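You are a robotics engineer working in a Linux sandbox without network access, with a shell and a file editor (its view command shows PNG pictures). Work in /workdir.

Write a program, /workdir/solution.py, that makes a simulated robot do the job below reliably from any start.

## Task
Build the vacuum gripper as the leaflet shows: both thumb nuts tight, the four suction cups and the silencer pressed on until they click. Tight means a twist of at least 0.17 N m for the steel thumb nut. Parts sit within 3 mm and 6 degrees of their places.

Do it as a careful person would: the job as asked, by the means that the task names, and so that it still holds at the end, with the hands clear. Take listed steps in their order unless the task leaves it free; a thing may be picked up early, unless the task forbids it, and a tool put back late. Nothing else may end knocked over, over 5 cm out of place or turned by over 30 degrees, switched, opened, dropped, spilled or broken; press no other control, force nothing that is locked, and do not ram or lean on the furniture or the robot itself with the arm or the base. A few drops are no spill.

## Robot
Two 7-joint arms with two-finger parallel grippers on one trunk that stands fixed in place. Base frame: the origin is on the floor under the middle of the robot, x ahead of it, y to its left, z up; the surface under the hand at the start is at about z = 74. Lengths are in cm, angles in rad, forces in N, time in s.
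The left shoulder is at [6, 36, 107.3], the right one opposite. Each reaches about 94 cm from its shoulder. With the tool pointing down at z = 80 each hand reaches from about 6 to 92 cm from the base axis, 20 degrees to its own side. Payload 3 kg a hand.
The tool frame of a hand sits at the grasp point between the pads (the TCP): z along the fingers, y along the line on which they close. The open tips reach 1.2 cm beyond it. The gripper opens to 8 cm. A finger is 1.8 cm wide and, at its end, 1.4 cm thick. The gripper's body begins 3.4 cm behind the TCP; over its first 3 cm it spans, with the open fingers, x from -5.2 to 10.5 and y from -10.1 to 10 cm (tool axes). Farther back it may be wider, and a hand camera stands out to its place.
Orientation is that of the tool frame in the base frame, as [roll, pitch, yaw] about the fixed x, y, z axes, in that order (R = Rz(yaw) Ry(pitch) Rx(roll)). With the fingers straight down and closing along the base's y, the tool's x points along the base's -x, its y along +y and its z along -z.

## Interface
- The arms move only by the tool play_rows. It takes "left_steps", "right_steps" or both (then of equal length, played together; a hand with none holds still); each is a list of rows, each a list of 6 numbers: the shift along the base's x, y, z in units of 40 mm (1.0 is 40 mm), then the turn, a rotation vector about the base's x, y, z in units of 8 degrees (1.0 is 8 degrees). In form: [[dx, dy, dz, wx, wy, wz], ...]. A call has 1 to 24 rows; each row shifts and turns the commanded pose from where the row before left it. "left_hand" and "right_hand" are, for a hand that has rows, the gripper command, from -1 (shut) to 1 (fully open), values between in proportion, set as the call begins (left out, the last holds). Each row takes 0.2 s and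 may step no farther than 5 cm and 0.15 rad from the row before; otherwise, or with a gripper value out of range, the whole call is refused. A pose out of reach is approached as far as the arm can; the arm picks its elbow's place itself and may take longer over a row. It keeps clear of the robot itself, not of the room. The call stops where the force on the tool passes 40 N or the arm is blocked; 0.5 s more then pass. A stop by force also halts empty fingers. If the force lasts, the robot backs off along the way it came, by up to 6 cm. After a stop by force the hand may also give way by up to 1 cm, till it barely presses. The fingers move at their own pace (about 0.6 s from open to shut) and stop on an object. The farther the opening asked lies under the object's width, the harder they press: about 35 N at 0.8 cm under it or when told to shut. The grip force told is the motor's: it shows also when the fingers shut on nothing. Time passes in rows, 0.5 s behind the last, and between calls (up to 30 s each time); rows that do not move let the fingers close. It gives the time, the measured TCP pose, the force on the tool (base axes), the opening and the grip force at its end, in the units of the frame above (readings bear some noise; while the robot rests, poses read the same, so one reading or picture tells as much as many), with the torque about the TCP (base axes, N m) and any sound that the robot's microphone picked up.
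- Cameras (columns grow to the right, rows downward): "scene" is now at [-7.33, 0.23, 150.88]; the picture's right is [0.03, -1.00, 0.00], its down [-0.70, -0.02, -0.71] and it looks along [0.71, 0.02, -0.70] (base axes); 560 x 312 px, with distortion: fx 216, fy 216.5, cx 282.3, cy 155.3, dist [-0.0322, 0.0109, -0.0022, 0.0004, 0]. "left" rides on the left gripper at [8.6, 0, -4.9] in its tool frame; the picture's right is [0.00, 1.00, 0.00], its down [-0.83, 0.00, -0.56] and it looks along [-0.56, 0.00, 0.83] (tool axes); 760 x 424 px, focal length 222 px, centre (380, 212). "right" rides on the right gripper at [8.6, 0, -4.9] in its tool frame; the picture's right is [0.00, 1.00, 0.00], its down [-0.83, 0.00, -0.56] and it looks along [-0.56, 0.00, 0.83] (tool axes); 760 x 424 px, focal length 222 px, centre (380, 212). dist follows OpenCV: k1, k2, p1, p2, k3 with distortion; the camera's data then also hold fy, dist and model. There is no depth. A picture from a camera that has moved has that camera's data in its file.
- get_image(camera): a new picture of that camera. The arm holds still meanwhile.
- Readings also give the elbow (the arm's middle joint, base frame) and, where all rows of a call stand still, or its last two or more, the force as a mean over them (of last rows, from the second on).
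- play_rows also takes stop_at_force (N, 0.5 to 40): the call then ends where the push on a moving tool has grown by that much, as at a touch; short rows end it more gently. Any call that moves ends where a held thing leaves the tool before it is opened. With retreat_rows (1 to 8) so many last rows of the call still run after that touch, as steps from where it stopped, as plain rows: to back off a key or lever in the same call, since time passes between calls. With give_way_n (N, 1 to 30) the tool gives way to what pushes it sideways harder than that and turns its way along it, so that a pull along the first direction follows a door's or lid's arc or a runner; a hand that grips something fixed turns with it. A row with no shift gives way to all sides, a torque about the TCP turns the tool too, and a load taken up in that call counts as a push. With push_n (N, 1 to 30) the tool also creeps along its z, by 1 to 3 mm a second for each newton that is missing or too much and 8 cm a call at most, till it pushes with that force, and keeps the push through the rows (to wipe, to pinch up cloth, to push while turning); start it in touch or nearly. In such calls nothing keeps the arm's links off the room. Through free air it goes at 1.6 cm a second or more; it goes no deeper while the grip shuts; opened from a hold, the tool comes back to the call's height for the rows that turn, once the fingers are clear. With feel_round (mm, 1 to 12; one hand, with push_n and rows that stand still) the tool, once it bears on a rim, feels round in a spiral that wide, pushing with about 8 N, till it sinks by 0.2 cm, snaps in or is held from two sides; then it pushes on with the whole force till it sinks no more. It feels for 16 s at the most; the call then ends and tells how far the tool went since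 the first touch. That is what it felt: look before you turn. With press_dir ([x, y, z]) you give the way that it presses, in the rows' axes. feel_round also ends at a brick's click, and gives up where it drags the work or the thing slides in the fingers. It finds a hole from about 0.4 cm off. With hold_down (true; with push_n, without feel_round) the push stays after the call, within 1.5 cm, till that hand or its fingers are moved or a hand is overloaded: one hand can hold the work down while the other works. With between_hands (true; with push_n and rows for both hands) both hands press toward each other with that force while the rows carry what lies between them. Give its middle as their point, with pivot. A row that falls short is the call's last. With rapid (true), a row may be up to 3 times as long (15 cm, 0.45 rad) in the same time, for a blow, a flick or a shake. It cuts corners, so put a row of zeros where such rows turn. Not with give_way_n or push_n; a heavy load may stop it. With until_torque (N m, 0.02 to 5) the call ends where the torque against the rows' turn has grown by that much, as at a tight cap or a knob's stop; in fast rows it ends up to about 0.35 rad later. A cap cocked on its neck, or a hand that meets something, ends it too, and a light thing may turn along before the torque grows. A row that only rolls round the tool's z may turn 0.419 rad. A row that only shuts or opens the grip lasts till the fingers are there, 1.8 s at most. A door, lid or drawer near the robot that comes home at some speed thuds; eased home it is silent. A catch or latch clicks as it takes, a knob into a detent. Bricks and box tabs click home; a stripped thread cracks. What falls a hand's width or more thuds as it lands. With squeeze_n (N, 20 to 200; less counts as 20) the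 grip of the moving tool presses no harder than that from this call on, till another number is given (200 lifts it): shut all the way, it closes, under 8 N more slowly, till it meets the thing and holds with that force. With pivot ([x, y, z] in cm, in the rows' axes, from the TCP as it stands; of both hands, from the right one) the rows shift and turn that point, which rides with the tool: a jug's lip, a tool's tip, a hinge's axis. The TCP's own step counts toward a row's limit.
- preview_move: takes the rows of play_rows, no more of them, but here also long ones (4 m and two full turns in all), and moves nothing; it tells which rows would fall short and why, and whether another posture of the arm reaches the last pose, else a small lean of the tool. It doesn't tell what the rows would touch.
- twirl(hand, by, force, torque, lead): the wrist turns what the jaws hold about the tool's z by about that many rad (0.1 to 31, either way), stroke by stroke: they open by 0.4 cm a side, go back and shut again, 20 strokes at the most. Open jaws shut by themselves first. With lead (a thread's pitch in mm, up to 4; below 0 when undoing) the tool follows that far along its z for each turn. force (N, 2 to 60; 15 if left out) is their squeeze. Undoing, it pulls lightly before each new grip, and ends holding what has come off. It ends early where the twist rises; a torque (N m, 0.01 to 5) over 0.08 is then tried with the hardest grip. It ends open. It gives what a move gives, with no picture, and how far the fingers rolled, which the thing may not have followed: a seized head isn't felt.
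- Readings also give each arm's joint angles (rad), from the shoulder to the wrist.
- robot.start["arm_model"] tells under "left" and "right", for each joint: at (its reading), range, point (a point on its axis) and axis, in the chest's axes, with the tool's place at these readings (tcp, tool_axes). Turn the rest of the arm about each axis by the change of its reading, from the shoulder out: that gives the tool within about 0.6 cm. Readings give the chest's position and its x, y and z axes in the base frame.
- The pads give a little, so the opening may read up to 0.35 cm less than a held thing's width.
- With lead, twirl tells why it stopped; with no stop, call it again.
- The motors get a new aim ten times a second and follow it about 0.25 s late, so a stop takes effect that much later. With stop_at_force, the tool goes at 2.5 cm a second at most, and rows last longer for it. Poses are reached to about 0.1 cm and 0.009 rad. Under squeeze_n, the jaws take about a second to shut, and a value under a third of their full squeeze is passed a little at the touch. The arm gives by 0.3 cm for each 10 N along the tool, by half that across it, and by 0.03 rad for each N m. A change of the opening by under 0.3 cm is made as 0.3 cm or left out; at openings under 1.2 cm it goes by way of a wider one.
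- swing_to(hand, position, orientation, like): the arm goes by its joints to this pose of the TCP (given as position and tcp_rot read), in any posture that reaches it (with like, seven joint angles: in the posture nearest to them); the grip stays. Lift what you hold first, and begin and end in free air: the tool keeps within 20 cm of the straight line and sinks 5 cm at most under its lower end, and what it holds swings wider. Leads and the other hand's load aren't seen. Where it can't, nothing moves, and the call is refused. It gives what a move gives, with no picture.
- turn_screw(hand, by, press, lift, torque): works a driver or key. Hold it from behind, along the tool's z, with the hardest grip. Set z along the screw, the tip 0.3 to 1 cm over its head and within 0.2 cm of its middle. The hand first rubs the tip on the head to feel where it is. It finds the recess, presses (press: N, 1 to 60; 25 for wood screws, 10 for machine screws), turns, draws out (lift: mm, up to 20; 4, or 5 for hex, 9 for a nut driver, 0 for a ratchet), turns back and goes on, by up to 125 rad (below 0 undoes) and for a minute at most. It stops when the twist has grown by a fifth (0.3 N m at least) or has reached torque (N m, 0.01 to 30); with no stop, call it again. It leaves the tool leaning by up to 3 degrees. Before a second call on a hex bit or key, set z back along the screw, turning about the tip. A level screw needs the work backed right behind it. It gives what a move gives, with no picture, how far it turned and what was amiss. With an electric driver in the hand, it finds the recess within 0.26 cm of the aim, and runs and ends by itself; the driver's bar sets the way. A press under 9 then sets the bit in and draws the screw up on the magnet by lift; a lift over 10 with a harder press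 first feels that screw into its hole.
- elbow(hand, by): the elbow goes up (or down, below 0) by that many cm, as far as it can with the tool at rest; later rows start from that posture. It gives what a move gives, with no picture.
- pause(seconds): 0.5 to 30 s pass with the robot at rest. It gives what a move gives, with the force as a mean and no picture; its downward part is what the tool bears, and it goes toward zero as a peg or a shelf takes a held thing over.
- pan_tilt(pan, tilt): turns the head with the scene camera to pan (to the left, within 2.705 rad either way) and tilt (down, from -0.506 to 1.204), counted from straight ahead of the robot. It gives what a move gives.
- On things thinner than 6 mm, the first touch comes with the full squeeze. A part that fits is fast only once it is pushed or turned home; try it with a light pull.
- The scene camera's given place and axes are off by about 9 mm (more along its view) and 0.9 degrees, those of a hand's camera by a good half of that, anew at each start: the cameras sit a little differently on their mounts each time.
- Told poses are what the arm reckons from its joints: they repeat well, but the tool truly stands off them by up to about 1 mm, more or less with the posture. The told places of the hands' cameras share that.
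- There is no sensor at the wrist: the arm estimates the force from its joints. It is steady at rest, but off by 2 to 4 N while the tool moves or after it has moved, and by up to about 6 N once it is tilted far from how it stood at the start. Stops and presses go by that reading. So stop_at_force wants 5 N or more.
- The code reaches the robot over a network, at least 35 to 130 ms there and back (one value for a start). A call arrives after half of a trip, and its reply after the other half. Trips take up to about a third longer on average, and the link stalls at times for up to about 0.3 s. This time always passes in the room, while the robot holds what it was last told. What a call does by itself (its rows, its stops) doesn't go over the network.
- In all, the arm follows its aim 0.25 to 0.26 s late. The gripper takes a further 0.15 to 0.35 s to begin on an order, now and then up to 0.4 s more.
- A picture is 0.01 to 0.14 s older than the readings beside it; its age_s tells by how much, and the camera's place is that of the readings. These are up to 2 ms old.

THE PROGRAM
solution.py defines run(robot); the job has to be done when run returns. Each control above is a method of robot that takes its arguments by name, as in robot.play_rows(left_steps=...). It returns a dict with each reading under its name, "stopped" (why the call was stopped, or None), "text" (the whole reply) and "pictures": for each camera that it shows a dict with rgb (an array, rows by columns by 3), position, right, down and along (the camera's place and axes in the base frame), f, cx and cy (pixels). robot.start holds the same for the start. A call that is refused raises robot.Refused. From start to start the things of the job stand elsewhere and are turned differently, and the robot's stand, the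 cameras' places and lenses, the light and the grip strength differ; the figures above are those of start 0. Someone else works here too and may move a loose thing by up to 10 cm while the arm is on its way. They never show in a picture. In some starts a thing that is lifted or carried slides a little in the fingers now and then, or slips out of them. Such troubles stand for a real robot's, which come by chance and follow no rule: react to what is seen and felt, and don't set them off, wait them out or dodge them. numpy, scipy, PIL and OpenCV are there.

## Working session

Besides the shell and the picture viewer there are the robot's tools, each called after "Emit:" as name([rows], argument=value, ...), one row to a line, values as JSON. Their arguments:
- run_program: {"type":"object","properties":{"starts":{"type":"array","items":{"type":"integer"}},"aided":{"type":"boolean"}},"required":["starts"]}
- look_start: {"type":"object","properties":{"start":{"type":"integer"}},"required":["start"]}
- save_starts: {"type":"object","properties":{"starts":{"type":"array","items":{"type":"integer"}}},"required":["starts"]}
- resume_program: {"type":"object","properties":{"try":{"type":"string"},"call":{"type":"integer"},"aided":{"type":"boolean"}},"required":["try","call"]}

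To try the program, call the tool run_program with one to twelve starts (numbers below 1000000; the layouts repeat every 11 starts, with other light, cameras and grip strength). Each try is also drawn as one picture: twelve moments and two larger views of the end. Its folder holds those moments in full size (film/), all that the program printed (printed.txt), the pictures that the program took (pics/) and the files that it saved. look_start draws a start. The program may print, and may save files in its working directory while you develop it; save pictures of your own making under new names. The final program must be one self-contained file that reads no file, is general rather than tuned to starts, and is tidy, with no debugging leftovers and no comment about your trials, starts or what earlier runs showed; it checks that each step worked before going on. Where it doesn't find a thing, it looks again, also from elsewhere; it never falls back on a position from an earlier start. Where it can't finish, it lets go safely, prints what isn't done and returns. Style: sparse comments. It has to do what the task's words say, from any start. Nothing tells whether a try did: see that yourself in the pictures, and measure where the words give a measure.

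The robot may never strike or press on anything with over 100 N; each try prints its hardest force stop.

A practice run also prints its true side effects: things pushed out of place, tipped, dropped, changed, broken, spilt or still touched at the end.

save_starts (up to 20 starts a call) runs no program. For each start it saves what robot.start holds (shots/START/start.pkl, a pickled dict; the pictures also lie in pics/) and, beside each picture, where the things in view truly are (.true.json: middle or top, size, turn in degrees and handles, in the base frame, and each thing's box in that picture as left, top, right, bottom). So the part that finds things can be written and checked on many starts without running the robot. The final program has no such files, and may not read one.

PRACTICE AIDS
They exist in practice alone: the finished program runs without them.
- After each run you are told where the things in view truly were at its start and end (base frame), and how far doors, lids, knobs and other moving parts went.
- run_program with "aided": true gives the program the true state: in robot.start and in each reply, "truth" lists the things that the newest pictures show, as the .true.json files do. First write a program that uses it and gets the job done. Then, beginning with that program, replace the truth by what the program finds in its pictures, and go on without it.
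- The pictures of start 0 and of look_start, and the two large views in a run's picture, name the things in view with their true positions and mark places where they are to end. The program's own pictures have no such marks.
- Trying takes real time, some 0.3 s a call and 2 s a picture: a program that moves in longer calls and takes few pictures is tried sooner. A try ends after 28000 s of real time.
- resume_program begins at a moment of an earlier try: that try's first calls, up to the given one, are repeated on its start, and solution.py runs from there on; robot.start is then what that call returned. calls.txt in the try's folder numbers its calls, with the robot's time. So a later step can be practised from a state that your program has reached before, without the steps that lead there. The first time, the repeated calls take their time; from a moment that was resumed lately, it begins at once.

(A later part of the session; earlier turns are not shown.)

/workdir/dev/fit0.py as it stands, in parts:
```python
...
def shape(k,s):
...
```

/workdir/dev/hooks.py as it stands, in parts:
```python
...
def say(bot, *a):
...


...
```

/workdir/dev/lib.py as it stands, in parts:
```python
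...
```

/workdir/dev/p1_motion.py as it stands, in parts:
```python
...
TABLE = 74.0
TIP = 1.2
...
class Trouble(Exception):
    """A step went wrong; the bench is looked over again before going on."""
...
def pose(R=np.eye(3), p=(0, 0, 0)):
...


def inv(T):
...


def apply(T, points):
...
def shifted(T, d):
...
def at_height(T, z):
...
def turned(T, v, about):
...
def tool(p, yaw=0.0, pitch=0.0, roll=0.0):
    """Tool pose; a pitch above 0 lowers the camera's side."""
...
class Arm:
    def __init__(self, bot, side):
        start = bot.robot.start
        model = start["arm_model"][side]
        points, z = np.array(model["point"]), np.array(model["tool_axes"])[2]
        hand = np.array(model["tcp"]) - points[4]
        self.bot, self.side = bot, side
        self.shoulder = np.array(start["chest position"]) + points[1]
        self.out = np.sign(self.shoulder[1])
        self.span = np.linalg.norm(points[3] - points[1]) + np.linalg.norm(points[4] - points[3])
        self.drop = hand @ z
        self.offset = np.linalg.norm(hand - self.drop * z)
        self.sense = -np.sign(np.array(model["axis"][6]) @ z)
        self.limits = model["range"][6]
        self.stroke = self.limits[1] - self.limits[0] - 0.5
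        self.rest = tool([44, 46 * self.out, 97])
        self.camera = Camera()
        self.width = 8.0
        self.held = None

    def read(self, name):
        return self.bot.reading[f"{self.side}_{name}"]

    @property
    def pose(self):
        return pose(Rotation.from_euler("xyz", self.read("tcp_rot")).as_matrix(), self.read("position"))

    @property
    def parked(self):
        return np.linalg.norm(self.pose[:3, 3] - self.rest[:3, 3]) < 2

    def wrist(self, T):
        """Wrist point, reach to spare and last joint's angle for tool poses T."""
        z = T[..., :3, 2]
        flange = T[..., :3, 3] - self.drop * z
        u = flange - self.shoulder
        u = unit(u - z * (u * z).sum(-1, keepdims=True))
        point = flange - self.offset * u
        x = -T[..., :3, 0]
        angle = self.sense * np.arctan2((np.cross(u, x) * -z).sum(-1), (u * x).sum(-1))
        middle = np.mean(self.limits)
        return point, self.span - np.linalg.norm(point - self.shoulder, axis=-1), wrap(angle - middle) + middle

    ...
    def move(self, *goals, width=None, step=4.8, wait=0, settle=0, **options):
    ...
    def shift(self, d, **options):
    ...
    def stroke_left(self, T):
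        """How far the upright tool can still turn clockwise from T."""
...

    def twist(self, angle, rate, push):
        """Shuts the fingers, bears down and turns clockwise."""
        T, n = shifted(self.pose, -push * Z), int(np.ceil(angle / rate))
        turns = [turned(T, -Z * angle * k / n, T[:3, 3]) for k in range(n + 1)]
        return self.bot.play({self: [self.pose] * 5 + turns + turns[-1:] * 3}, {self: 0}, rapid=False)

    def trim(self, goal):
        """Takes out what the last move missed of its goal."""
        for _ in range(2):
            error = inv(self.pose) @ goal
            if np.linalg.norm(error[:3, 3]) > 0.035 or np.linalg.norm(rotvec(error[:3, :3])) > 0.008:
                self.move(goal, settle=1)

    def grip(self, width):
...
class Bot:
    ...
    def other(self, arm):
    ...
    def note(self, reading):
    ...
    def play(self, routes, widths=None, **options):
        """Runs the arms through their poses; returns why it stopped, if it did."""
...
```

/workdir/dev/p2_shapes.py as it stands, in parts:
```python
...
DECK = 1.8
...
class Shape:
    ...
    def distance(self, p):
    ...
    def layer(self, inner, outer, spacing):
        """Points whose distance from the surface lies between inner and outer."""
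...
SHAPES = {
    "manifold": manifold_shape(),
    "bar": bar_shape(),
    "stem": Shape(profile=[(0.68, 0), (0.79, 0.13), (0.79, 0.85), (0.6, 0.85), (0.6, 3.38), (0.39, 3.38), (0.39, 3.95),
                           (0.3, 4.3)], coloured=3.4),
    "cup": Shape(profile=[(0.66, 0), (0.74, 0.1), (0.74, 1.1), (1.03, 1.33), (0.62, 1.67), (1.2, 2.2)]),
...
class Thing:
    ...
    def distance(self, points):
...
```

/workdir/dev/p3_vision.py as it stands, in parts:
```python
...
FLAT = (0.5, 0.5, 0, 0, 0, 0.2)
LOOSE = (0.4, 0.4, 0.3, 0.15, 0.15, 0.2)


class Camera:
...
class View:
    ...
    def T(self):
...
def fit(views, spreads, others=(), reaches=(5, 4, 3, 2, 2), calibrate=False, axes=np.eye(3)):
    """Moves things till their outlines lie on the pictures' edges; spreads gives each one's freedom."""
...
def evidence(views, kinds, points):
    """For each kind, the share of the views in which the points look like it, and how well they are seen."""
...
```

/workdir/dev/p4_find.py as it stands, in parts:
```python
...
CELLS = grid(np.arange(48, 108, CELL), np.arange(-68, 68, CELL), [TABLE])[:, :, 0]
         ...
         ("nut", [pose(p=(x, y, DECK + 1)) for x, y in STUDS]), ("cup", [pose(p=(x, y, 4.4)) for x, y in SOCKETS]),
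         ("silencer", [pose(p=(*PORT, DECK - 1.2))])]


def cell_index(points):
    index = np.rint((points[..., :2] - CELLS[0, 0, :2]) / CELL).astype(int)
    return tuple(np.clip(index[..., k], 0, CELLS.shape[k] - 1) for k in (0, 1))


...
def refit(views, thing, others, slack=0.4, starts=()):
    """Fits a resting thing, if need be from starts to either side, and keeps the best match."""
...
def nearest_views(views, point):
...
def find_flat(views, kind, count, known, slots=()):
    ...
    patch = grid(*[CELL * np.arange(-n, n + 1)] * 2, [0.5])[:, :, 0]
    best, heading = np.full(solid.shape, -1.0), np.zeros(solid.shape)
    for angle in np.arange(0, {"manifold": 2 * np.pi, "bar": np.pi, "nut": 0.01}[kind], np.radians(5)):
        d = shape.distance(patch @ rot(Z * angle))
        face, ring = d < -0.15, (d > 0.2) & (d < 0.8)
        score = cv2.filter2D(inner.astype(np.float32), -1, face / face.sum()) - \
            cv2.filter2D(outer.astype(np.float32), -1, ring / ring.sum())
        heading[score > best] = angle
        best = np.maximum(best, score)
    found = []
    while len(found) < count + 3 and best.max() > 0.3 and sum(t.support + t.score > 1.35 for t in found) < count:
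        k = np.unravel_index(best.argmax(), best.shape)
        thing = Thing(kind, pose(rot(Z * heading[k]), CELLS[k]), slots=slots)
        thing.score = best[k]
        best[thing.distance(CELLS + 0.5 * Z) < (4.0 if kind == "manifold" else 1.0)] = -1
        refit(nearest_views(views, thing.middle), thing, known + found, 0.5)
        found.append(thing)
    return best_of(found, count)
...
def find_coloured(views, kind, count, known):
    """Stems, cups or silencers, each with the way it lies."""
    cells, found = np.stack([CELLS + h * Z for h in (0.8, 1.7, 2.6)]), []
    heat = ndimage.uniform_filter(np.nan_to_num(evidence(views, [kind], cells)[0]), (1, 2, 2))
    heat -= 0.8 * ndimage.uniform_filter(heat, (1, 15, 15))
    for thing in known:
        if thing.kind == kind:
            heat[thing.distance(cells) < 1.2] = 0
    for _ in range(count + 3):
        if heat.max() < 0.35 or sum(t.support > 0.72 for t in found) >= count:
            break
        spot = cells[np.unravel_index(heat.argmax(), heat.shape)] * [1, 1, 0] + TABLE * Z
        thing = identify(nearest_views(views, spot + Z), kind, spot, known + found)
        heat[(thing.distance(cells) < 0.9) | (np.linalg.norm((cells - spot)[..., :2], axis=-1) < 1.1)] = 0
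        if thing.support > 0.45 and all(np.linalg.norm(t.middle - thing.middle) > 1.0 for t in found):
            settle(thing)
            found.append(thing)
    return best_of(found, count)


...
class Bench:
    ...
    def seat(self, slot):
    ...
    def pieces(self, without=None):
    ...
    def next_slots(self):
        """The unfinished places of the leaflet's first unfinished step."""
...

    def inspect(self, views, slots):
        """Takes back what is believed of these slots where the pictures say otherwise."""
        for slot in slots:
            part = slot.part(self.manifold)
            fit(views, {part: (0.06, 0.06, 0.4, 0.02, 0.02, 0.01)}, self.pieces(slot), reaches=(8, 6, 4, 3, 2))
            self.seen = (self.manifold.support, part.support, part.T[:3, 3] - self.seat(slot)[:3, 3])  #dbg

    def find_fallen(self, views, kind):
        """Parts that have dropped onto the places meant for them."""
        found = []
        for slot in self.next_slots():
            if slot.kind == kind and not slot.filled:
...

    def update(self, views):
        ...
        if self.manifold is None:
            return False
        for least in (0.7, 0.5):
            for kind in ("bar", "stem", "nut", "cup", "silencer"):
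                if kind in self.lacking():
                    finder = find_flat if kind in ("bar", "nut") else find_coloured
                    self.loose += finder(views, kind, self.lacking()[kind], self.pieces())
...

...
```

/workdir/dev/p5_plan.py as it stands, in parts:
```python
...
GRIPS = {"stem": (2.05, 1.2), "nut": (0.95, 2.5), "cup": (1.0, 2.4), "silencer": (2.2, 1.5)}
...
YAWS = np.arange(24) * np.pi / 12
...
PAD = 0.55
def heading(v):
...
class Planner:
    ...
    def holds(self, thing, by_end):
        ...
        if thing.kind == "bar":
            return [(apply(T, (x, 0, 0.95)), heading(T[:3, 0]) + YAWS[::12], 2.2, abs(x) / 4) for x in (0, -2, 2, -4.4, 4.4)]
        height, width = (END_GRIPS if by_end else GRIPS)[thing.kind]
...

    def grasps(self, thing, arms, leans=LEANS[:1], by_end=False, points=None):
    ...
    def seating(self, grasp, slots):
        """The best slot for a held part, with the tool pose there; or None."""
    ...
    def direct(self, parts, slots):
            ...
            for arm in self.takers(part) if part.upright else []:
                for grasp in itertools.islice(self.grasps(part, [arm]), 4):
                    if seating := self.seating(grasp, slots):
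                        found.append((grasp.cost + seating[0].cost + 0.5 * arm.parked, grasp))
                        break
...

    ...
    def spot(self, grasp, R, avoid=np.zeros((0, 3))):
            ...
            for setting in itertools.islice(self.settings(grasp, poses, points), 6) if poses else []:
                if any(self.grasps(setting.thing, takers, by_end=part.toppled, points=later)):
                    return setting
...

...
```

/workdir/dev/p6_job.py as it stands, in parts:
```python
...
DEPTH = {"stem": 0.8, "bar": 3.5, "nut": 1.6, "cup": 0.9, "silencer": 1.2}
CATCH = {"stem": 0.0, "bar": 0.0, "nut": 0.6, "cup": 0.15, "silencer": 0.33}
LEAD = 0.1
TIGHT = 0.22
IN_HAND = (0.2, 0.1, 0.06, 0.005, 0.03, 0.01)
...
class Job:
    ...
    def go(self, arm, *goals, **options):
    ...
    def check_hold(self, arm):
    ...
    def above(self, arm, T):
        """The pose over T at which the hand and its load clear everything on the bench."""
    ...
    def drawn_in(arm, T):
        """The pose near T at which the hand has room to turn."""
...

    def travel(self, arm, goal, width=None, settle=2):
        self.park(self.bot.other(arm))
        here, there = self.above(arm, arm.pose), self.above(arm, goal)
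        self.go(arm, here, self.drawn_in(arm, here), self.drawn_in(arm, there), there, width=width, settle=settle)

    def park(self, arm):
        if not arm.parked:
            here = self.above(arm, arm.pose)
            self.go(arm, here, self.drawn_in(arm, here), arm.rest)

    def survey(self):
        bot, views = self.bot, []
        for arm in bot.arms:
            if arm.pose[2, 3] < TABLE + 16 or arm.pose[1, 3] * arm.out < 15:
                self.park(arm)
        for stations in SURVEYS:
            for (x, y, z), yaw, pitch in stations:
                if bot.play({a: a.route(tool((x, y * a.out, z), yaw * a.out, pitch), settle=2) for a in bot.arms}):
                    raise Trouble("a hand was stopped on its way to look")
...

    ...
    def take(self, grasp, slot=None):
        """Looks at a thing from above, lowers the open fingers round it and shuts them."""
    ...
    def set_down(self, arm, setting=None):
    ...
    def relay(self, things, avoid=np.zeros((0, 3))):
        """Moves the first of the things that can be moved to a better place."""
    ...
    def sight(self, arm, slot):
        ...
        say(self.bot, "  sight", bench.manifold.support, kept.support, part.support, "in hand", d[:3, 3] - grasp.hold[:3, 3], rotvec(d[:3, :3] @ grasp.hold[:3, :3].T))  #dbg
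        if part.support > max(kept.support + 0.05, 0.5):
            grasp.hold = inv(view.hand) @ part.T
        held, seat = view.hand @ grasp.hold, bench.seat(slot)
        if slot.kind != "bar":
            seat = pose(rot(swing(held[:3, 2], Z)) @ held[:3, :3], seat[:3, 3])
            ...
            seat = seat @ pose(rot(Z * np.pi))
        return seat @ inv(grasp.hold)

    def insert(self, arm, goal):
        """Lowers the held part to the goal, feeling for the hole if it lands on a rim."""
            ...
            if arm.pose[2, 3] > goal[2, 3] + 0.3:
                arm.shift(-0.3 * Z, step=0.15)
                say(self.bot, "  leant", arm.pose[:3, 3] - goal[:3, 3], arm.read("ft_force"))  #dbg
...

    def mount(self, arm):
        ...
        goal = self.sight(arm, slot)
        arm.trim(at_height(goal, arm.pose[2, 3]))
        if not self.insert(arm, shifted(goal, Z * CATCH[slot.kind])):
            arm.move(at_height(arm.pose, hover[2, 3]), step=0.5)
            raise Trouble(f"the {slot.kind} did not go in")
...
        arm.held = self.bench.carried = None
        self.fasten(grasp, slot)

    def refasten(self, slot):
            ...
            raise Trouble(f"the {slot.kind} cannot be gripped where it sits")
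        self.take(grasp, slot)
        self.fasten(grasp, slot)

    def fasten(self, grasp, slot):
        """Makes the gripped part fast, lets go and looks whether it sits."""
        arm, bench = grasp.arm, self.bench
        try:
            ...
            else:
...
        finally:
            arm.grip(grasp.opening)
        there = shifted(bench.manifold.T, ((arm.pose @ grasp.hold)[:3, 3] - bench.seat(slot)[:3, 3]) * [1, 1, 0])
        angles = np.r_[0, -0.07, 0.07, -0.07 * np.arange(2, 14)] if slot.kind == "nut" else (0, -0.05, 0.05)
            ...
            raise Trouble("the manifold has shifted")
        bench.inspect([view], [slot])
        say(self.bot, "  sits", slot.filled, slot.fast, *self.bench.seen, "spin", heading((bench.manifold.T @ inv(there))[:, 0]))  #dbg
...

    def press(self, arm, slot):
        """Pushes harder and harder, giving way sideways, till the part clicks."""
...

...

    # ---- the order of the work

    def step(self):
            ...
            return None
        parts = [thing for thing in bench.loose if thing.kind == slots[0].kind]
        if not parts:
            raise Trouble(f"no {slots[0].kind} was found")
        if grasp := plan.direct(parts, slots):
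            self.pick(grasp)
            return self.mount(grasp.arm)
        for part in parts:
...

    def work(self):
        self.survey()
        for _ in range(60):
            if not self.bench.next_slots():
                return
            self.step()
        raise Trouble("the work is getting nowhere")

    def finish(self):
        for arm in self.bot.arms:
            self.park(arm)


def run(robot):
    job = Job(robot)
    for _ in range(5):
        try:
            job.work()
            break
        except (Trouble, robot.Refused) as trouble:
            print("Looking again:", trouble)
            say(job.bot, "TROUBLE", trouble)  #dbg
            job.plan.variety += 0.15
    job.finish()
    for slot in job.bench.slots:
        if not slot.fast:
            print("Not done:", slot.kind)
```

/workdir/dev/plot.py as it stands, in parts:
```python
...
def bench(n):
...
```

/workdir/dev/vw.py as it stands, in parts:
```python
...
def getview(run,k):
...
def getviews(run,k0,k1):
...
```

Emit:
run_program(starts=[4], aided=true)

```text
start 4: the program ran to its end; ended at 70 s after 28 calls; force stops 0; side effects: none; picture: runs/019_start4/film.png
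truly, at the start (base frame, cm): gripper manifold middle [61.5, -4.2, 76.2], turned -94.0 degrees; brass cup stem middle [73.6, -12.3, 76.1], turned 90.0 degrees; brass cup stem middle [74.1, 24.3, 76.1], turned 120.0 degrees; brass cup stem middle [60.0, 8.2, 76.1], turned -22.0 degrees; brass cup stem middle [85.1, -10.1, 76.1], turned -45.0 degrees; clamp bar middle [77.2, -4.6, 74.5], turned -1.0 degrees; clamp bar middle [63.1, 19.4, 74.5], turned -116.0 degrees; suction cup middle [72.1, -38.2, 75.1], turned -34.0 degrees; suction cup middle [79.5, -19.9, 75.1], turned 73.0 degrees; suction cup middle [71.8, 2.2, 75.1], turned -174.0 degrees; suction cup middle [60.5, -17.7, 75.1], turned -60.0 degrees; steel thumb nut middle [59.9, -25.6, 74.7], turned -89.0 degrees; steel thumb nut middle [70.0, -16.3, 74.7], turned -109.0 degrees; silencer cartridge middle [81.0, 1.2, 74.7], turned -55.0 degrees; silencer block middle [67.0, -22.0, 74.9], turned -90.0 degrees; stem block middle [82.0, 11.0, 74.7], turned -90.0 degrees
truly, at the end (base frame, cm): gripper manifold middle [61.5, -4.2, 76.2], turned -94.0 degrees; brass cup stem middle [73.6, -12.3, 76.1], turned 90.0 degrees; brass cup stem middle [74.1, 24.3, 76.1], turned 120.0 degrees; brass cup stem middle [60.0, 8.2, 76.1], turned -22.0 degrees; brass cup stem middle [85.1, -10.1, 76.1], turned -45.0 degrees; clamp bar middle [77.2, -4.6, 74.5], turned -1.0 degrees; clamp bar middle [63.1, 19.4, 74.5], turned -116.0 degrees; suction cup middle [72.1, -38.2, 75.1], turned -34.0 degrees; suction cup middle [79.5, -19.9, 75.1], turned 73.0 degrees; suction cup middle [71.8, 2.2, 75.1], turned -174.0 degrees; suction cup middle [60.5, -17.7, 75.1], turned -60.0 degrees; steel thumb nut middle [59.9, -25.6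, 74.7], turned -89.0 degrees; steel thumb nut middle [70.0, -16.3, 74.7], turned -109.0 degrees; silencer cartridge middle [81.0, 1.2, 74.7], turned -55.0 degrees; silencer block middle [67.0, -22.0, 74.9], turned -90.0 degrees
```

```bash
cd /workdir/runs; cut -c1-260 019_start4/trace.txt
```

```text
[0 v0 t0] home [ 50.82 -21.92  99.24] [ 0.21 -0.13  0.1   2.44  0.02  0.83  0.29] [  9.91 -34.38 139.71] rise 0.0 q7 model 0.3 real 0.05
[2 v0 t3] rest [ 43.95 -46.03  97.  ] [-0.05 -0.32 -0.22  2.7  -0.1   0.76 -0.19] [  3.58 -37.69 139.8 ] rise 0.08 q7 model -0.26 real 4.9
[3 v0 t7] there [70.    8.09 86.04] [ 0.54  1.01  0.11  1.04 -0.11  1.1   0.65] [ 32.3  -19.21 117.09] rise 0.06 q7 model 0.61 real 9.05
[4 v0 t9] back [70.04  8.05 86.01] [ 0.24  1.13  0.67  1.02 -0.65  1.19 -3.16] [ 35.2  -23.61 115.1 ] rise 2.19 q7 model -3.4 real 13.05
[5 v0 t12] fwd [69.99  8.14 86.02] [ 0.67  1.01 -0.11  1.05  0.1   1.09  1.79] [ 31.02 -17.5  117.19] rise 0.05 q7 model 1.83 real 17.52
[6 v0 t16] back [70.05  8.02 86.01] [ 0.24  1.12  0.66  1.02 -0.63  1.18 -3.17] [ 35.19 -23.58 115.08] rise 2.14 q7 model -3.41 real 21.93
[7 v0 t19] fwd [70.01  8.07 85.96] [ 0.67  1.01 -0.11  1.04  0.1   1.09  1.78] [ 31.  -17.4 117.1] rise 0.07 q7 model 1.83 real 25.57
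[8 v0 t22] back [69.94  8.1  85.95] [ 0.24  1.12  0.65  1.03 -0.63  1.18 -3.16] [ 35.11 -23.61 115.29] rise 2.14 q7 model -3.4 real 29.91
[9 v0 t26] fwd [70.01  8.1  85.98] [ 0.67  1.01 -0.11  1.04  0.1   1.09  1.79] [ 31.   -17.38 117.11] rise 0.06 q7 model 1.83 real 33.82
[10 v0 t29] back [70.02  8.09 85.98] [ 0.23  1.13  0.69  1.02 -0.67  1.19 -3.16] [ 35.3  -23.82 114.98] rise 2.37 q7 model -3.41 real 38.57
[11 v0 t32] fwd [70.01  8.15 85.96] [ 0.68  1.01 -0.12  1.04  0.12  1.09  1.78] [ 30.9  -17.29 117.1 ] rise 0.08 q7 model 1.83 real 42.74
[12 v0 t33] elbow [70.    8.08 85.98] [ 0.67  1.01 -0.12  1.05  0.11  1.09  1.77] [ 30.91 -17.31 117.19] rise 0.08 q7 model 1.82 real 44.66
[12 v0 t33] clock: 33.3 | left_position: [43.9, 45.98, 96.99] | left_tcp_rot: [-3.141, -0.002, 3.142] | left_ft_force: [1.4, 1.6, 0.3] | left_ft_torque: [-0.22, -0.04, -0.02] | left_opening: 8.0 | left_grip_force: 0.1 | left_j
[13 v0 t34] elbow [70.    8.08 85.97] [ 0.67  1.01 -0.12  1.05  0.11  1.09  1.77] [ 30.91 -17.31 117.19] rise 0.08 q7 model 1.82 real 45.99
[13 v0 t34] clock: 34.2 | left_position: [43.9, 45.99, 96.99] | left_tcp_rot: [-3.141, -0.002, 3.142] | left_ft_force: [1.4, 1.6, 0.3] | left_ft_torque: [-0.21, -0.04, -0.02] | left_opening: 8.0 | left_grip_force: 0.1 | left_j
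[14 v0 t36] there [59.97 -4.94 86.04] [ 0.41  0.51  0.12  1.94 -0.09  0.7   0.58] [ 26.31 -26.09 130.91] rise 0.05 q7 model 0.52 real 48.63
[15 v0 t38] back [60.04 -4.95 86.03] [-0.22  0.7   0.81  1.9  -0.68  0.83 -2.99] [ 31.5  -35.71 127.7 ] rise 3.46 q7 model -3.41 real 52.85
[16 v0 t42] fwd [60.   -4.98 86.01] [ 0.65  0.51 -0.13  1.93  0.1   0.7   1.76] [ 24.7  -23.21 130.8 ] rise 0.07 q7 model 1.83 real 58.22
[17 v0 t46] back [60.01 -4.98 86.09] [-0.23  0.7   0.81  1.91 -0.68  0.83 -2.98] [ 31.5  -35.87 127.69] rise 3.52 q7 model -3.41 real 63.1
[18 v0 t49] fwd [60.02 -5.01 86.04] [ 0.64  0.51 -0.13  1.93  0.1   0.7   1.77] [ 24.71 -23.29 130.78] rise 0.06 q7 model 1.83 real 69.92
[19 v0 t52] back [59.99 -5.   86.03] [-0.22  0.7   0.8   1.9  -0.67  0.83 -2.99] [ 31.4 -35.6 127.8] rise 3.37 q7 model -3.41 real 75.56
[20 v0 t55] fwd [60.01 -4.98 86.08] [ 0.65  0.51 -0.13  1.94  0.11  0.7   1.76] [ 24.68 -23.2  130.89] rise 0.07 q7 model 1.83 real 81.88
[21 v0 t59] back [59.99 -5.03 86.06] [-0.23  0.7   0.81  1.9  -0.69  0.83 -2.98] [ 31.49 -35.89 127.69] rise 3.54 q7 model -3.41 real 86.89
[22 v0 t62] fwd [60.01 -4.93 86.01] [ 0.64  0.51 -0.12  1.93  0.09  0.7   1.77] [ 24.8  -23.29 130.79] rise 0.06 q7 model 1.83 real 91.92
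[23 v0 t63] elbow [59.98 -4.99 86.02] [ 0.64  0.51 -0.12  1.94  0.09  0.7   1.76] [ 24.79 -23.38 130.91] rise 0.05 q7 model 1.82 real 93.23
[23 v0 t63] clock: 62.7 | left_position: [43.9, 45.99, 96.99] | left_tcp_rot: [-3.141, -0.002, 3.142] | left_ft_force: [0.1, 1.6, -0.8] | left_ft_torque: [-0.2, -0.2, 0.07] | left_opening: 8.0 | left_grip_force: 0.1 | left_joi
[24 v0 t64] elbow [59.98 -4.99 86.02] [ 0.64  0.51 -0.12  1.94  0.09  0.7   1.76] [ 24.79 -23.38 130.91] rise 0.05 q7 model 1.82 real 94.39
[24 v0 t64] clock: 63.6 | left_position: [43.9, 45.99, 96.99] | left_tcp_rot: [-3.141, -0.002, 3.142] | left_ft_force: [0.1, 1.6, -0.8] | left_ft_torque: [-0.19, -0.2, 0.06] | left_opening: 8.0 | left_grip_force: 0.2 | left_jo
[25 v0 t65] tilted [ 61.65 -12.52  86.06] [ 0.28  0.92  0.16  1.19 -0.04  1.75  0.12] [ 34.6  -26.59 119.91] rise 0.12 q7 model 0.1 real 97.06
[26 v0 t66] tilted [ 61.55 -12.42  81.96] [ 0.28  0.99  0.15  1.18 -0.05  1.7   0.13] [ 35.27 -26.11 117.81] rise 0.11 q7 model 0.1 real 98.79
[27 v0 t69] swung [ 44.03 -46.01  96.98] [ 0.04 -0.33 -0.31  2.7  -0.14  0.76 -0.15] [  3.3 -38.7 139.7] rise 0.16 q7 model -0.26 real 104.72
[27 v0 t69] clock: 69.4 | left_position: [43.99, 45.99, 97.0] | left_tcp_rot: [-3.141, -0.002, 3.14] | left_ft_force: [-0.5, 0.8, 0.2] | left_ft_torque: [-0.05, -0.08, -0.08] | left_opening: 8.0 | left_grip_force: 0.1 | left_j
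[28 v0 t70] up [ 44.02 -46.01  97.99] [ 0.04 -0.35 -0.31  2.68 -0.15  0.8  -0.15] [  2.7  -38.72 139.7 ] rise 0.18 q7 model -0.26 real 106.13
[28 v0 t70] [[-2.86234, 2.86234], [-1.72788, 1.72788], [-2.86234, 2.86234], [0.10472, 3.03687], [-2.86234, 2.86234], [-0.57596, 3.12414], [-3.64774, 2.07694]]
```

```bash
cd /workdir/dev; export OMP_NUM_THREADS=1; cat > d10.py <<'EOF'
from vw import *
import collections
res=collections.defaultdict(list)
def test(views,b,slot):
    part=Thing(slot.kind,b.seat(slot)); oth=b.pieces(slot)
    share=np.nan
    if slot.kind in views[0].masks:
        pts=apply(part.T,part.shape.layer(-9,-0.15,0.3)); pts=pts[pts[:,2]>{'stem':76.9,'silencer':76}.get(slot.kind,0)]
        share=np.nanmean(evidence(views,[slot.kind],pts)[0])
    fit(views,{part:(0.06,0.06,0.4,0.02,0.02,0.01)},oth,reaches=(8,6,4,3,2))
    return share,part.support,part.T[2,3]-b.seat(slot)[2,3]
for run,ks in (('018_start4',(16,20,24,29,33,37,41,45,49,53,57,61,67)),('018_start7',(31,35,39,43,47,66,70,74,78,83,88)),('017_start7',(48,)),('017_start8',(47,))):
    for k in ks:
        v,b,l=getview(run,k)
        if run[:3]=='017': 
            for s in b.slots: s.filled=s.kind=='silencer'
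        refit([v],b.manifold,b.loose,starts=[turned(shifted(b.manifold.T,d),Z*a,l['pose'][:3,3]) for d in (0*X,) for a in (0,-.05,.05,-.1)])
        for s in b.slots:
            near=np.linalg.norm((b.seat(s)-l['pose'])[:2,3])<1
            if near and s.kind==[q for q in b.slots if q.filled and np.linalg.norm((b.seat(q)-l['pose'])[:2,3])<1][-1].kind: res[s.kind,'own'].append(test([v],b,s))
            elif not s.filled and k%3==0: res[s.kind,'empty'].append(test([v],b,s))
for run,k in (('018_start7',90),('018_start7',51),('018_start0',60),('018_start0',27)):
    vs,b,l=getviews(run,k,k+11); refit(nearest_views(vs,b.manifold.middle),b.manifold,b.loose)
    for s in b.slots: res[s.kind,'survey '+('full' if s.filled else 'empty')].append(test(nearest_views(vs,b.manifold.middle),b,s))
for key in sorted(res): a=np.array(res[key]); print(key,len(a),'min',np.nanmin(a,0),'max',np.nanmax(a,0))
EOF
python d10.py 2>&1 | grep -v Warn | grep -v "^ "
```

```text
('bar', 'empty') 7 min [ 0.04  0.06 -0.21] max [0.63 0.34 0.21]
('bar', 'own') 4 min [ 0.75  0.91 -0.06] max [0.79 0.96 0.01]
('bar', 'survey empty') 3 min [0.02 0.14 0.04] max [0.09 0.18 0.23]
('bar', 'survey full') 5 min [ 0.48  0.86 -0.05] max [0.79 0.98 0.06]
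('cup', 'empty') 28 min [ 0.    0.   -0.13] max [0.1  0.12 0.23]
('cup', 'own') 7 min [ 1.    0.84 -0.02] max [1.   0.92 0.06]
('cup', 'survey empty') 13 min [ 0.    0.01 -0.24] max [0.   0.1  0.13]
('cup', 'survey full') 3 min [ 1.    0.92 -0.03] max [1.   0.94 0.03]
('nut', 'empty') 10 min [  nan  0.12 -0.17] max [ nan 0.37 0.13]
('nut', 'own') 4 min [  nan  0.82 -0.01] max [ nan 0.86 0.06]
('nut', 'survey empty') 4 min [ nan 0.27 0.11] max [ nan 0.38 0.17]
('nut', 'survey full') 4 min [  nan  0.83 -0.09] max [  nan  0.9  -0.03]
('silencer', 'empty') 7 min [ 0.    0.   -0.02] max [0.   0.04 0.33]
('silencer', 'own') 2 min [ 0.97  0.03 -0.1 ] max [1.   0.45 0.01]
('silencer', 'survey empty') 4 min [ 0.    0.05 -0.76] max [0.   0.24 0.02]
('stem', 'empty') 6 min [ 0.    0.   -0.04] max [0.   0.16 0.05]
('stem', 'own') 8 min [ 0.51  0.63 -0.1 ] max [0.79 0.75 0.09]
('stem', 'survey empty') 1 min [0.   0.23 0.  ] max [0.   0.23 0.  ]
('stem', 'survey full') 15 min [ 0.44  0.48 -0.24] max [0.75 0.9  0.04]
```

```bash
cd /workdir/dev; cat > ed.py <<'EOF'
class Ed:
    def __init__(s,f): s.f=f; s.s=open(f).read()
    def rep(s,a,b):
        assert s.s.count(a)==1,(s.s.count(a),a)
        s.s=s.s.replace(a,b)
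    def span(s,a,b,new):
        i=s.s.index(a); j=s.s.index(b,i+1) if b else len(s.s); s.s=s.s[:i]+new+s.s[j:]
    def save(s): open(s.f,'w').write(s.s)
EOF
python - <<'EOF'
from ed import Ed
e=Ed('p1_motion.py')
e.rep("self.rest = tool([44, 46 * self.out, 97])","self.rest = tool([58, 54 * self.out, 95])")
e.rep('''        self.width = 8.0
''','''        self.posture = start[f"{side}_joint angles"]
        self.width = 8.0
''')
e.rep('''    def wrist(self, T):''','''    @property
    def twisted(self):
        """Whether the upper arm has turned far from its first posture."""
        return abs(self.read("joint angles")[2] - self.posture[2]) > 1.1

    def wrist(self, T):''')
e.span('    def twist(self','    def trim(','''    def twist(self, angle, push):
        """Shuts the fingers, bears down and turns clockwise."""
        T, n = shifted(self.pose, -push * Z), int(np.ceil(angle / 0.4))
        turns = [turned(T, -Z * angle * k / n, T[:3, 3]) for k in range(n + 1)]
        return self.bot.play({self: [self.pose] * 5 + turns + turns[-1:] * 2}, {self: 0}, rapid=False)

    def swing_to(self, T):
        """Goes to a pose in free air by the joints, back into the first posture."""
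        angles = Rotation.from_matrix(T[:3, :3]).as_euler("xyz").tolist()
        self.bot.note(self.bot.robot.swing_to(hand=self.side, position=T[:3, 3].tolist(), orientation=angles,
                                              like=self.posture))

''')
e.save()

e=Ed('p4_find.py')
e.rep('''def cell_index(points):''','''# How far above its seat a part stops sliding and has to be screwed or pressed.
CATCH = {"stem": 0.0, "bar": 0.0, "nut": 0.6, "cup": 0.15, "silencer": 0.45}
IN_REACH = np.hypot(CELLS[..., 0] - 6, abs(CELLS[..., 1]) - 36) < 95


def cell_index(points):''')
e.rep("DECK - 1.2))])]\n\n\n# How","DECK - 1.2))])]\n# How")
e.rep('''    heat -= 0.8 * ndimage.uniform_filter(heat, (1, 15, 15))
''','''    heat = IN_REACH * (heat - 0.8 * ndimage.uniform_filter(heat, (1, 15, 15)))
''')
e.rep("    for _ in range(count + 3):\n        if heat.max() < 0.35","    for _ in range(count + 5):\n        if heat.max() < 0.25")
e.rep('''        best = np.maximum(best, score)
    found = []''','''        best = np.maximum(best, score)
    best, found = best * IN_REACH, []''')
e.span('    def inspect(self','    def find_fallen','''    def inspect(self, views, slot):
        """Takes back what is believed of a slot where the pictures say otherwise."""
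        seat = self.seat(slot)
        if slot.kind in ("bar", "nut"):
            tries = [Thing(slot.kind, shifted(seat, h * Z)) for h in np.arange(0, CATCH[slot.kind] + 0.1, 0.3)]
            for part in tries:
                fit(views, {part: SEATED}, self.pieces(slot), reaches=(8, 6, 4, 3, 2))
            part = max(tries, key=lambda t: t.support)
            missing = part.support < 0.5 and not (slot.fast and slot.kind == "nut")
            if part.support > 0.65 and part.T[2, 3] > seat[2, 3] + 0.25:
                slot.proud, slot.fast = part.T[2, 3] - seat[2, 3], False
            self.seen = (self.manifold.support, part.support, part.T[:3, 3] - seat[:3, 3])  #dbg
        else:
            core = apply(seat, SHAPES[slot.kind].layer(-9, -0.15, 0.3))
            share = evidence(views, [slot.kind], core[core[:, 2] > TABLE + DECK + 1.1])[0]
            missing = np.mean(np.nan_to_num(share, nan=1.0)) < 0.2
            self.seen = (self.manifold.support, np.mean(np.nan_to_num(share, nan=1.0)))  #dbg
        if missing:
            slot.filled = slot.fast = False

''')
e.rep('''            return False
        for least in''','''            return False
        for slot in self.slots:
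            if slot.filled:
                self.inspect(nearest_views(views, self.manifold.middle), slot)
        for least in''')
e.save()
e=Ed('p3_vision.py')
e.rep('''LOOSE = (0.4, 0.4, 0.3, 0.15, 0.15, 0.2)
''','''LOOSE = (0.4, 0.4, 0.3, 0.15, 0.15, 0.2)
SEATED = (0.06, 0.06, 0.4, 0.02, 0.02, 0.01)
''')
e.save()

e=Ed('p5_plan.py')
e.rep('''        return [(point + d * T[:3, 2], along + YAWS[::12], width, abs(d)) for d in (0, 0.6, -0.6)] + \\''','''        return [(point + d * T[:3, 2], along + YAWS[::12], width, abs(d)) for d in (0, 0.6, -0.6, 1.2, -1.2)] + \\''')
e.rep('''                for grasp in itertools.islice(self.grasps(part, [arm]), 4):
                    if seating := self.seating(grasp, slots):''','''                for grasp in itertools.islice(self.grasps(part, [arm]), 4):
                    balanced = abs(grasp.hold[0, 3]) < 2.5
                    if balanced and (seating := self.seating(grasp, slots)):''')
e.rep('''                if any(self.grasps(setting.thing, takers, by_end=part.toppled, points=later)):''','''                grasps = self.grasps(setting.thing, takers, by_end=part.toppled, points=later)
                if any(part.toppled or abs(g.hold[0, 3]) < 1 for g in grasps):''')
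e.rep("2.2, abs(x) / 4) for x in","2.2, abs(x) / 2) for x in")
e.save()

e=Ed('p6_job.py')
e.rep('''CATCH = {"stem": 0.0, "bar": 0.0, "nut": 0.6, "cup": 0.15, "silencer": 0.33}
''','')
e.rep("TIGHT = 0.22","TIGHT = 0.19")
e.span('    def travel(self','    def survey(','''    def travel(self, arm, goal, width=None, settle=2):
        self.park(self.bot.other(arm))
        if arm.twisted:
            self.park(arm)
        here, there = self.above(arm, arm.pose), self.above(arm, goal)
        self.go(arm, here, self.drawn_in(arm, here), self.drawn_in(arm, there), there, width=width, settle=settle)

    def park(self, arm):
        if not arm.parked:
            here = self.above(arm, arm.pose)
            if arm.move(here, self.drawn_in(arm, here), arm.rest):
                raise Trouble(f"the {arm.side} hand was stopped on its way back")
        if arm.twisted or not arm.parked:
            say(self.bot, "swing", arm.side, arm.pose[:3, 3], np.array(arm.read("joint angles")))  #dbg
            arm.swing_to(arm.rest)
        self.check_hold(arm)

''')
e.rep("if arm.pose[2, 3] < TABLE + 16 or arm.pose[1, 3] * arm.out < 15:","if arm.pose[2, 3] < TABLE + 16 or arm.pose[1, 3] * arm.out < 15 or arm.twisted:")
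e.rep('''        if part.support > max(kept.support + 0.05, 0.5):
            grasp.hold = inv(view.hand) @ part.T
        held, seat = view.hand @ grasp.hold, bench.seat(slot)
''','''        held, seat = kept.T, bench.seat(slot)
        if part.support > max(kept.support, 0.45):
            slid = np.linalg.norm(part.middle - kept.middle) > 0.25
            held = part.T if slid else shifted(part.T, (kept.middle - part.middle) / 2)
''')
e.rep('''        return seat @ inv(grasp.hold)
''','''        return seat @ inv(held) @ view.hand
''')
e.rep("arm.shift(-0.3 * Z, step=0.15)","arm.shift(-0.4 * Z, step=0.2)")
e.rep('''        arm.trim(at_height(goal, arm.pose[2, 3]))
''','''        arm.trim(at_height(goal, arm.pose[2, 3]))
        arm.held.hold, self.bot.sounds = inv(goal) @ self.bench.seat(slot), ""
''')
e.rep('''            raise Trouble(f"the {slot.kind} did not go in")
        grasp, slot.filled, slot.proud = arm.held, True, CATCH[slot.kind]
''','''            raise Trouble(f"the {slot.kind} did not go in")
        grasp, slot.filled, slot.proud = arm.held, True, CATCH[slot.kind]
''')
e.rep('''        arm.held.hold, self.bot.sounds = inv(goal) @ self.bench.seat(slot), ""
''','''        self.bot.sounds = ""
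''')
e.rep('''        self.take(grasp, slot)
        self.fasten(grasp, slot)
''','''        self.take(grasp, slot)
        self.bot.sounds = ""
        if slot.kind == "bar":
            self.insert(grasp.arm, shifted(grasp.arm.pose, -slot.proud * Z))
        self.fasten(grasp, slot)
''')
e.rep('''                slot.fast = slot.kind in ("stem", "bar") or self.press(arm, slot)
        finally:
            arm.grip(grasp.opening)
''','''                slot.fast = slot.kind in ("stem", "bar") or self.press(arm)
        finally:
            arm.grip(grasp.opening)
        slot.proud *= not slot.fast
''')
e.rep("bench.inspect([view], [slot])","bench.inspect([view], slot)")
e.span('    def press(self','    # ---- the order','''    def press(self, arm):
        """Pushes harder and harder, giving way sideways, till the part clicks."""
        force, sunk, stop = np.zeros(3), 0.0, None
        while "snap" not in self.bot.sounds and not stop and sunk < 3.6:
            step = 0.4 if force[2] < 24 else 0.25
            stop = arm.shift(0.015 * force * [1, 1, 0] - step * Z, step=0.15)
            force, sunk = np.array(arm.read("ft_force")), sunk + step
            say(self.bot, "  press", sunk, arm.pose[:3, 3], force, self.bot.sounds, stop)  #dbg
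        arm.shift(Z * max(0.06 * force[2], 0.01), step=0.4)
        return "snap" in self.bot.sounds

    def tighten(self, grasp, slot):
        """Runs a nut down in long strokes, then turns it on in small steps till it holds enough twist."""
        arm, slot.proud = grasp.arm, max(slot.proud, 0)
        centre = at_height(arm.pose, self.bench.seat(slot)[2, 3] + GRIPS["nut"][0] + PAD)[:3, 3]
        free = slot.proud - (0.0 if slot.proud == CATCH["nut"] else LEAD)
        arm.grip(grasp.opening)
        for _ in range(24):
            angle = min(2 * np.pi * free / LEAD - 0.15, arm.stroke)
            start = tool(centre + max(slot.proud, 0) * Z, heading(-arm.pose[:, 0]))
            start = turned(start, Z * max(min(max(angle, 0) + 1.5, arm.stroke) - arm.stroke_left(start), 0), centre)
            self.go(arm, start)
            twist = self.turn_nut(grasp, angle)
            sunk = LEAD * (arm.stroke_left(start) - arm.stroke_left(arm.pose)) / (2 * np.pi)
            slot.proud, free = slot.proud - sunk, free - sunk
            say(self.bot, "  stroke", 6 - slot.proud / LEAD, "twist", twist, arm.read("ft_force"))  #dbg
            if twist > TIGHT or slot.proud < -LEAD:
                return twist > TIGHT
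        return False

    def turn_nut(self, grasp, free):
        """Turns by the free angle or, near the seat, step by step; returns the twist that the nut held."""
        arm, felt = grasp.arm, []
        idle = [arm.read("ft_torque")[2]]
        stop = arm.twist(free, 0.08) if free > 0.3 else arm.twist(0.1, 0.3)
        while free <= 0.3 and not stop and len(felt) < 14 and sum(t > idle[0] + TIGHT + 0.05 for t in felt) < 4:
            stop = arm.move(turned(arm.pose, -0.08 * Z, arm.pose[:3, 3]), settle=2)
            felt.append(arm.read("ft_torque")[2])
        if stop or arm.read("opening") < 0.8 * grasp.width:
            raise Trouble("the fingers lost the nut")
        arm.grip(grasp.opening)
        idle.append(arm.read("ft_torque")[2])
        if felt: say(self.bot, "  felt twist", np.array(idle), np.array(felt) - np.mean(idle))  #dbg
        return sorted(felt)[-3] - np.mean(idle) if felt else 0.0

''')
e.rep('''        parts = [thing for thing in bench.loose if thing.kind == slots[0].kind]
        if not parts:''','''        parts = [thing for thing in bench.loose if thing.kind == slots[0].kind]
        strays = [thing for thing in bench.loose if bench.manifold.distance(thing.cloud).min() < 0.2]
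        if self.relay([thing for thing in strays if thing not in parts]):
            return None
        parts = [thing for thing in strays if thing in parts] or parts
        if not parts:''')
e.span('    def work(self',None,'''    def work(self):
        """Builds till a last look over the bench finds every part in its place."""
        self.survey()
        for _ in range(80):
            if not self.bench.next_slots():
                return
            self.step()
            if not self.bench.next_slots():
                self.survey()
        raise Trouble("the work is getting nowhere")

    def let_go(self, arm):
        try:
            self.set_down(arm)
        except Trouble:
            if arm.held:
                arm.move(at_height(arm.pose, TABLE + TIP), step=0.5, stop_at_force=7)
                arm.grip(arm.held.opening)
                arm.held = None

    def finish(self):
        """Leaves nothing in the hands and takes them clear."""
        for arm in sorted(self.bot.arms, key=lambda a: a.held is None):
            try:
                if arm.held:
                    self.let_go(arm)
                self.park(arm)
            except (Trouble, self.bot.robot.Refused) as trouble:
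                print(f"The {arm.side} hand could not be taken clear:", trouble)


def run(robot):
    job = Job(robot)
    for _ in range(6):
        try:
            job.work()
            break
        except (Trouble, robot.Refused) as trouble:
            print("Looking again:", trouble)
            say(job.bot, "TROUBLE", trouble)  #dbg
            job.plan.variety += 0.15
    job.finish()
    for slot in job.bench.slots:
        if not slot.fast:
            print(f"Not done: a {slot.kind} is not {'fast' if slot.filled else 'mounted'}")
''')
e.save()
EOF
python build.py dev; export OMP_NUM_THREADS=1; grep -n "bench\|fakebot" plot.py | head; (timeout 550 python mock.py 0 1 2 3 4 5 > o1.txt 2>&1 & timeout 550 python mock.py 6 7 8 9 10 > o2.txt 2>&1; wait); cat o1.txt o2.txt | cut -c1-420
```

```text
1588 lines
16:def bench(n):
19:def fakebot():
23:    bot=fakebot(); ims=[]
25:        b=bench(n); im=draw(b.things(),b.fixed,f'L{n}')
L0 18 steps 6s: L:ste* L:ste* L:ste(p0.50 sp0.9)>[62, -12] R:ste* R:ste(p0.72 sp0.1)[room0.78]>[62, -12] L:ste* L:bar* L:bar(p0.22 sp1.0)>[67, 26] L:bar* L:nut* R:nut* R:cup* L:cup* L:cup* R:cup>[64, -14] L:cup* L:silw0.56~[ 0.  -0.7 -0.7]*
L1 19 steps 10s: HAUL left [-6  2] p0.00 L:ste* L:ste* R:ste* L:ste(p0.20 sp2.6)>[68, -9] L:ste* L:bar* L:bar* L:nut* R:nut(p0.50 sp2.7)>[68, -9] L:nut* R:cup* L:cup* L:cup[room0.58]* R:cup>[68, -9] L:cup* L:sil(p0.20 sp1.0)w3.3>[68, -9] R:silw0.56~[ 0.   0.7 -0.7]*
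L2 20 steps 20s: (clear 4 for [-18   4]) L:bar[room0.60]>[82, 26] (clear 3 for [-18   4]) R:ste>[69, -30] (clear 2 for [-18   4]) L:ste>[70, 26] (clear 1 for [-18   4]) L:silw1.5>[75, 31] HAUL right [-18   4] p0.50 R:ste* R:ste* L:ste* L:ste* L:bar* L:bar* R:nut* R:nut* R:cup* R:cup* R:cup* R:cup(p0.35 sp2.8)>[62, 16] R:cup* L:silw0.56~[ 0.  -0.7 -0.7]*
L3 20 steps 14s: (clear 1 for [-8  0]) R:bar>[69, -34] HAUL right [-8  0] p0.00 R:ste* L:ste* L:ste(p0.72 sp0.0)[room0.78]>[62, -16] L:ste* R:ste(p0.35 sp2.5)>[62, -16] L:ste* L:bar* R:bar* R:nut* R:nut(p0.35 sp2.4)>[62, -16] L:nut* R:cup* R:cup* R:cup* R:cup(p0.72 sp0.8)>[62, -15] L:cup* R:silw0.56~[ 0.   0.7 -0.7]*
L4 16 steps 7s: R:ste* R:ste* L:ste* R:ste(p0.35 sp2.4)>[76, -12] R:ste* L:bar* R:bar* R:nut* R:nut* R:cup* R:cup* R:cup* R:cup* R:sil(p0.35 sp2.4)w1.5>[62, 14] R:silw0.56~[ 0.   0.7 -0.7]*
L5 18 steps 7s: R:ste* R:ste* R:ste(p0.50 sp2.4)>[64, -9] R:ste* L:ste(p0.20 sp4.9)>[64, -9] R:ste* R:bar* R:bar* R:nut[room0.45]* R:nut* R:cup* R:cup* R:cup* R:cup(p0.35 sp1.3)>[71, -4] R:cup* R:silw1.5>[71, -4] L:silw0.56~[ 0.  -0.7 -0.7]*
L6 20 steps 7s: L:ste* L:ste* R:ste* L:ste* L:bar* L:bar[room0.65]* R:nut* L:nut(p0.50 sp0.9)>[67, -9] L:nut* L:cup* R:cupw2.4>[67, -9] L:cupw1.5~[ 0.  -0.6 -0.8]>[67, -9] L:cup* L:cup(p0.35 sp1.8)>[67, -9] R:cup* L:cup(p0.50 sp2.6)>[67, -9] L:cup* L:silw0.56~[ 0.  -0.7 -0.7]*
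L7 23 steps 15s: (clear 2 for [-8  0]) R:ste>[61, -17] (clear 1 for [-8  0]) L:ste>[76, 34] HAUL left [-8  0] p0.00 L:ste* L:ste* L:ste* L:ste* L:bar* L:bar(p0.20 sp1.9)>[72, 25] L:bar* R:nut* L:nut* R:cup* R:cup>[62, -3] L:cup* R:cup>[62, -3] L:cup* R:cup(p0.62 sp2.2)[room0.79]w2.4>[62, -3] L:cupw1.5~[ 0. -1. -0.]>[62, -3] L:cup* L:silw0.56~[ 0.  -0.7 -0.7]*
L8 19 steps 7s: L:ste* R:ste* L:ste* L:ste* L:bar* L:bar* R:nut* R:nut* R:cup* L:cup* R:cupw2.4>[64, 15] L:cup[room0.71]w1.5~[ 0.  -0.6 -0.8]>[64, 15] L:cup* L:cup(p0.20 sp2.5)>[64, 15] L:cup* L:sil(p0.50 sp2.6)w3.3>[64, 15] R:silw0.56~[ 0.   0.7 -0.7]*
L9 20 steps 16s: (clear 3 for [-10  -2]) R:bar>[69, 8] (clear 2 for [-10  -2]) R:nut>[62, -25] (clear 1 for [-10  -2]) R:cup>[69, -44] HAUL right [-10  -2] p0.20 R:ste* R:ste* R:ste* L:ste(p0.20 sp2.5)>[62, 17] R:ste* R:bar* R:bar* R:nut* R:nut* R:cup* R:cup* R:cup* R:cup(p0.20 sp1.6)>[72, 3] R:cup* R:silw0.56~[ 0.   0.7 -0.7]*
L10 20 steps 9s: HAUL left [-2  0] p0.00 L:nut(p0.62 sp1.2)>[69, -8] L:ste* L:ste* L:ste* L:ste* L:bar* L:bar* L:nut* L:nut* L:cup* R:cup>[63, 6] L:cup* R:cup>[63, 6] L:cup* L:cup(p0.62 sp1.7)[room0.58]>[63, 6] L:cup* R:silw1.5>[62, 15] R:silw0.56~[ 0.   0.7 -0.7]*
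```

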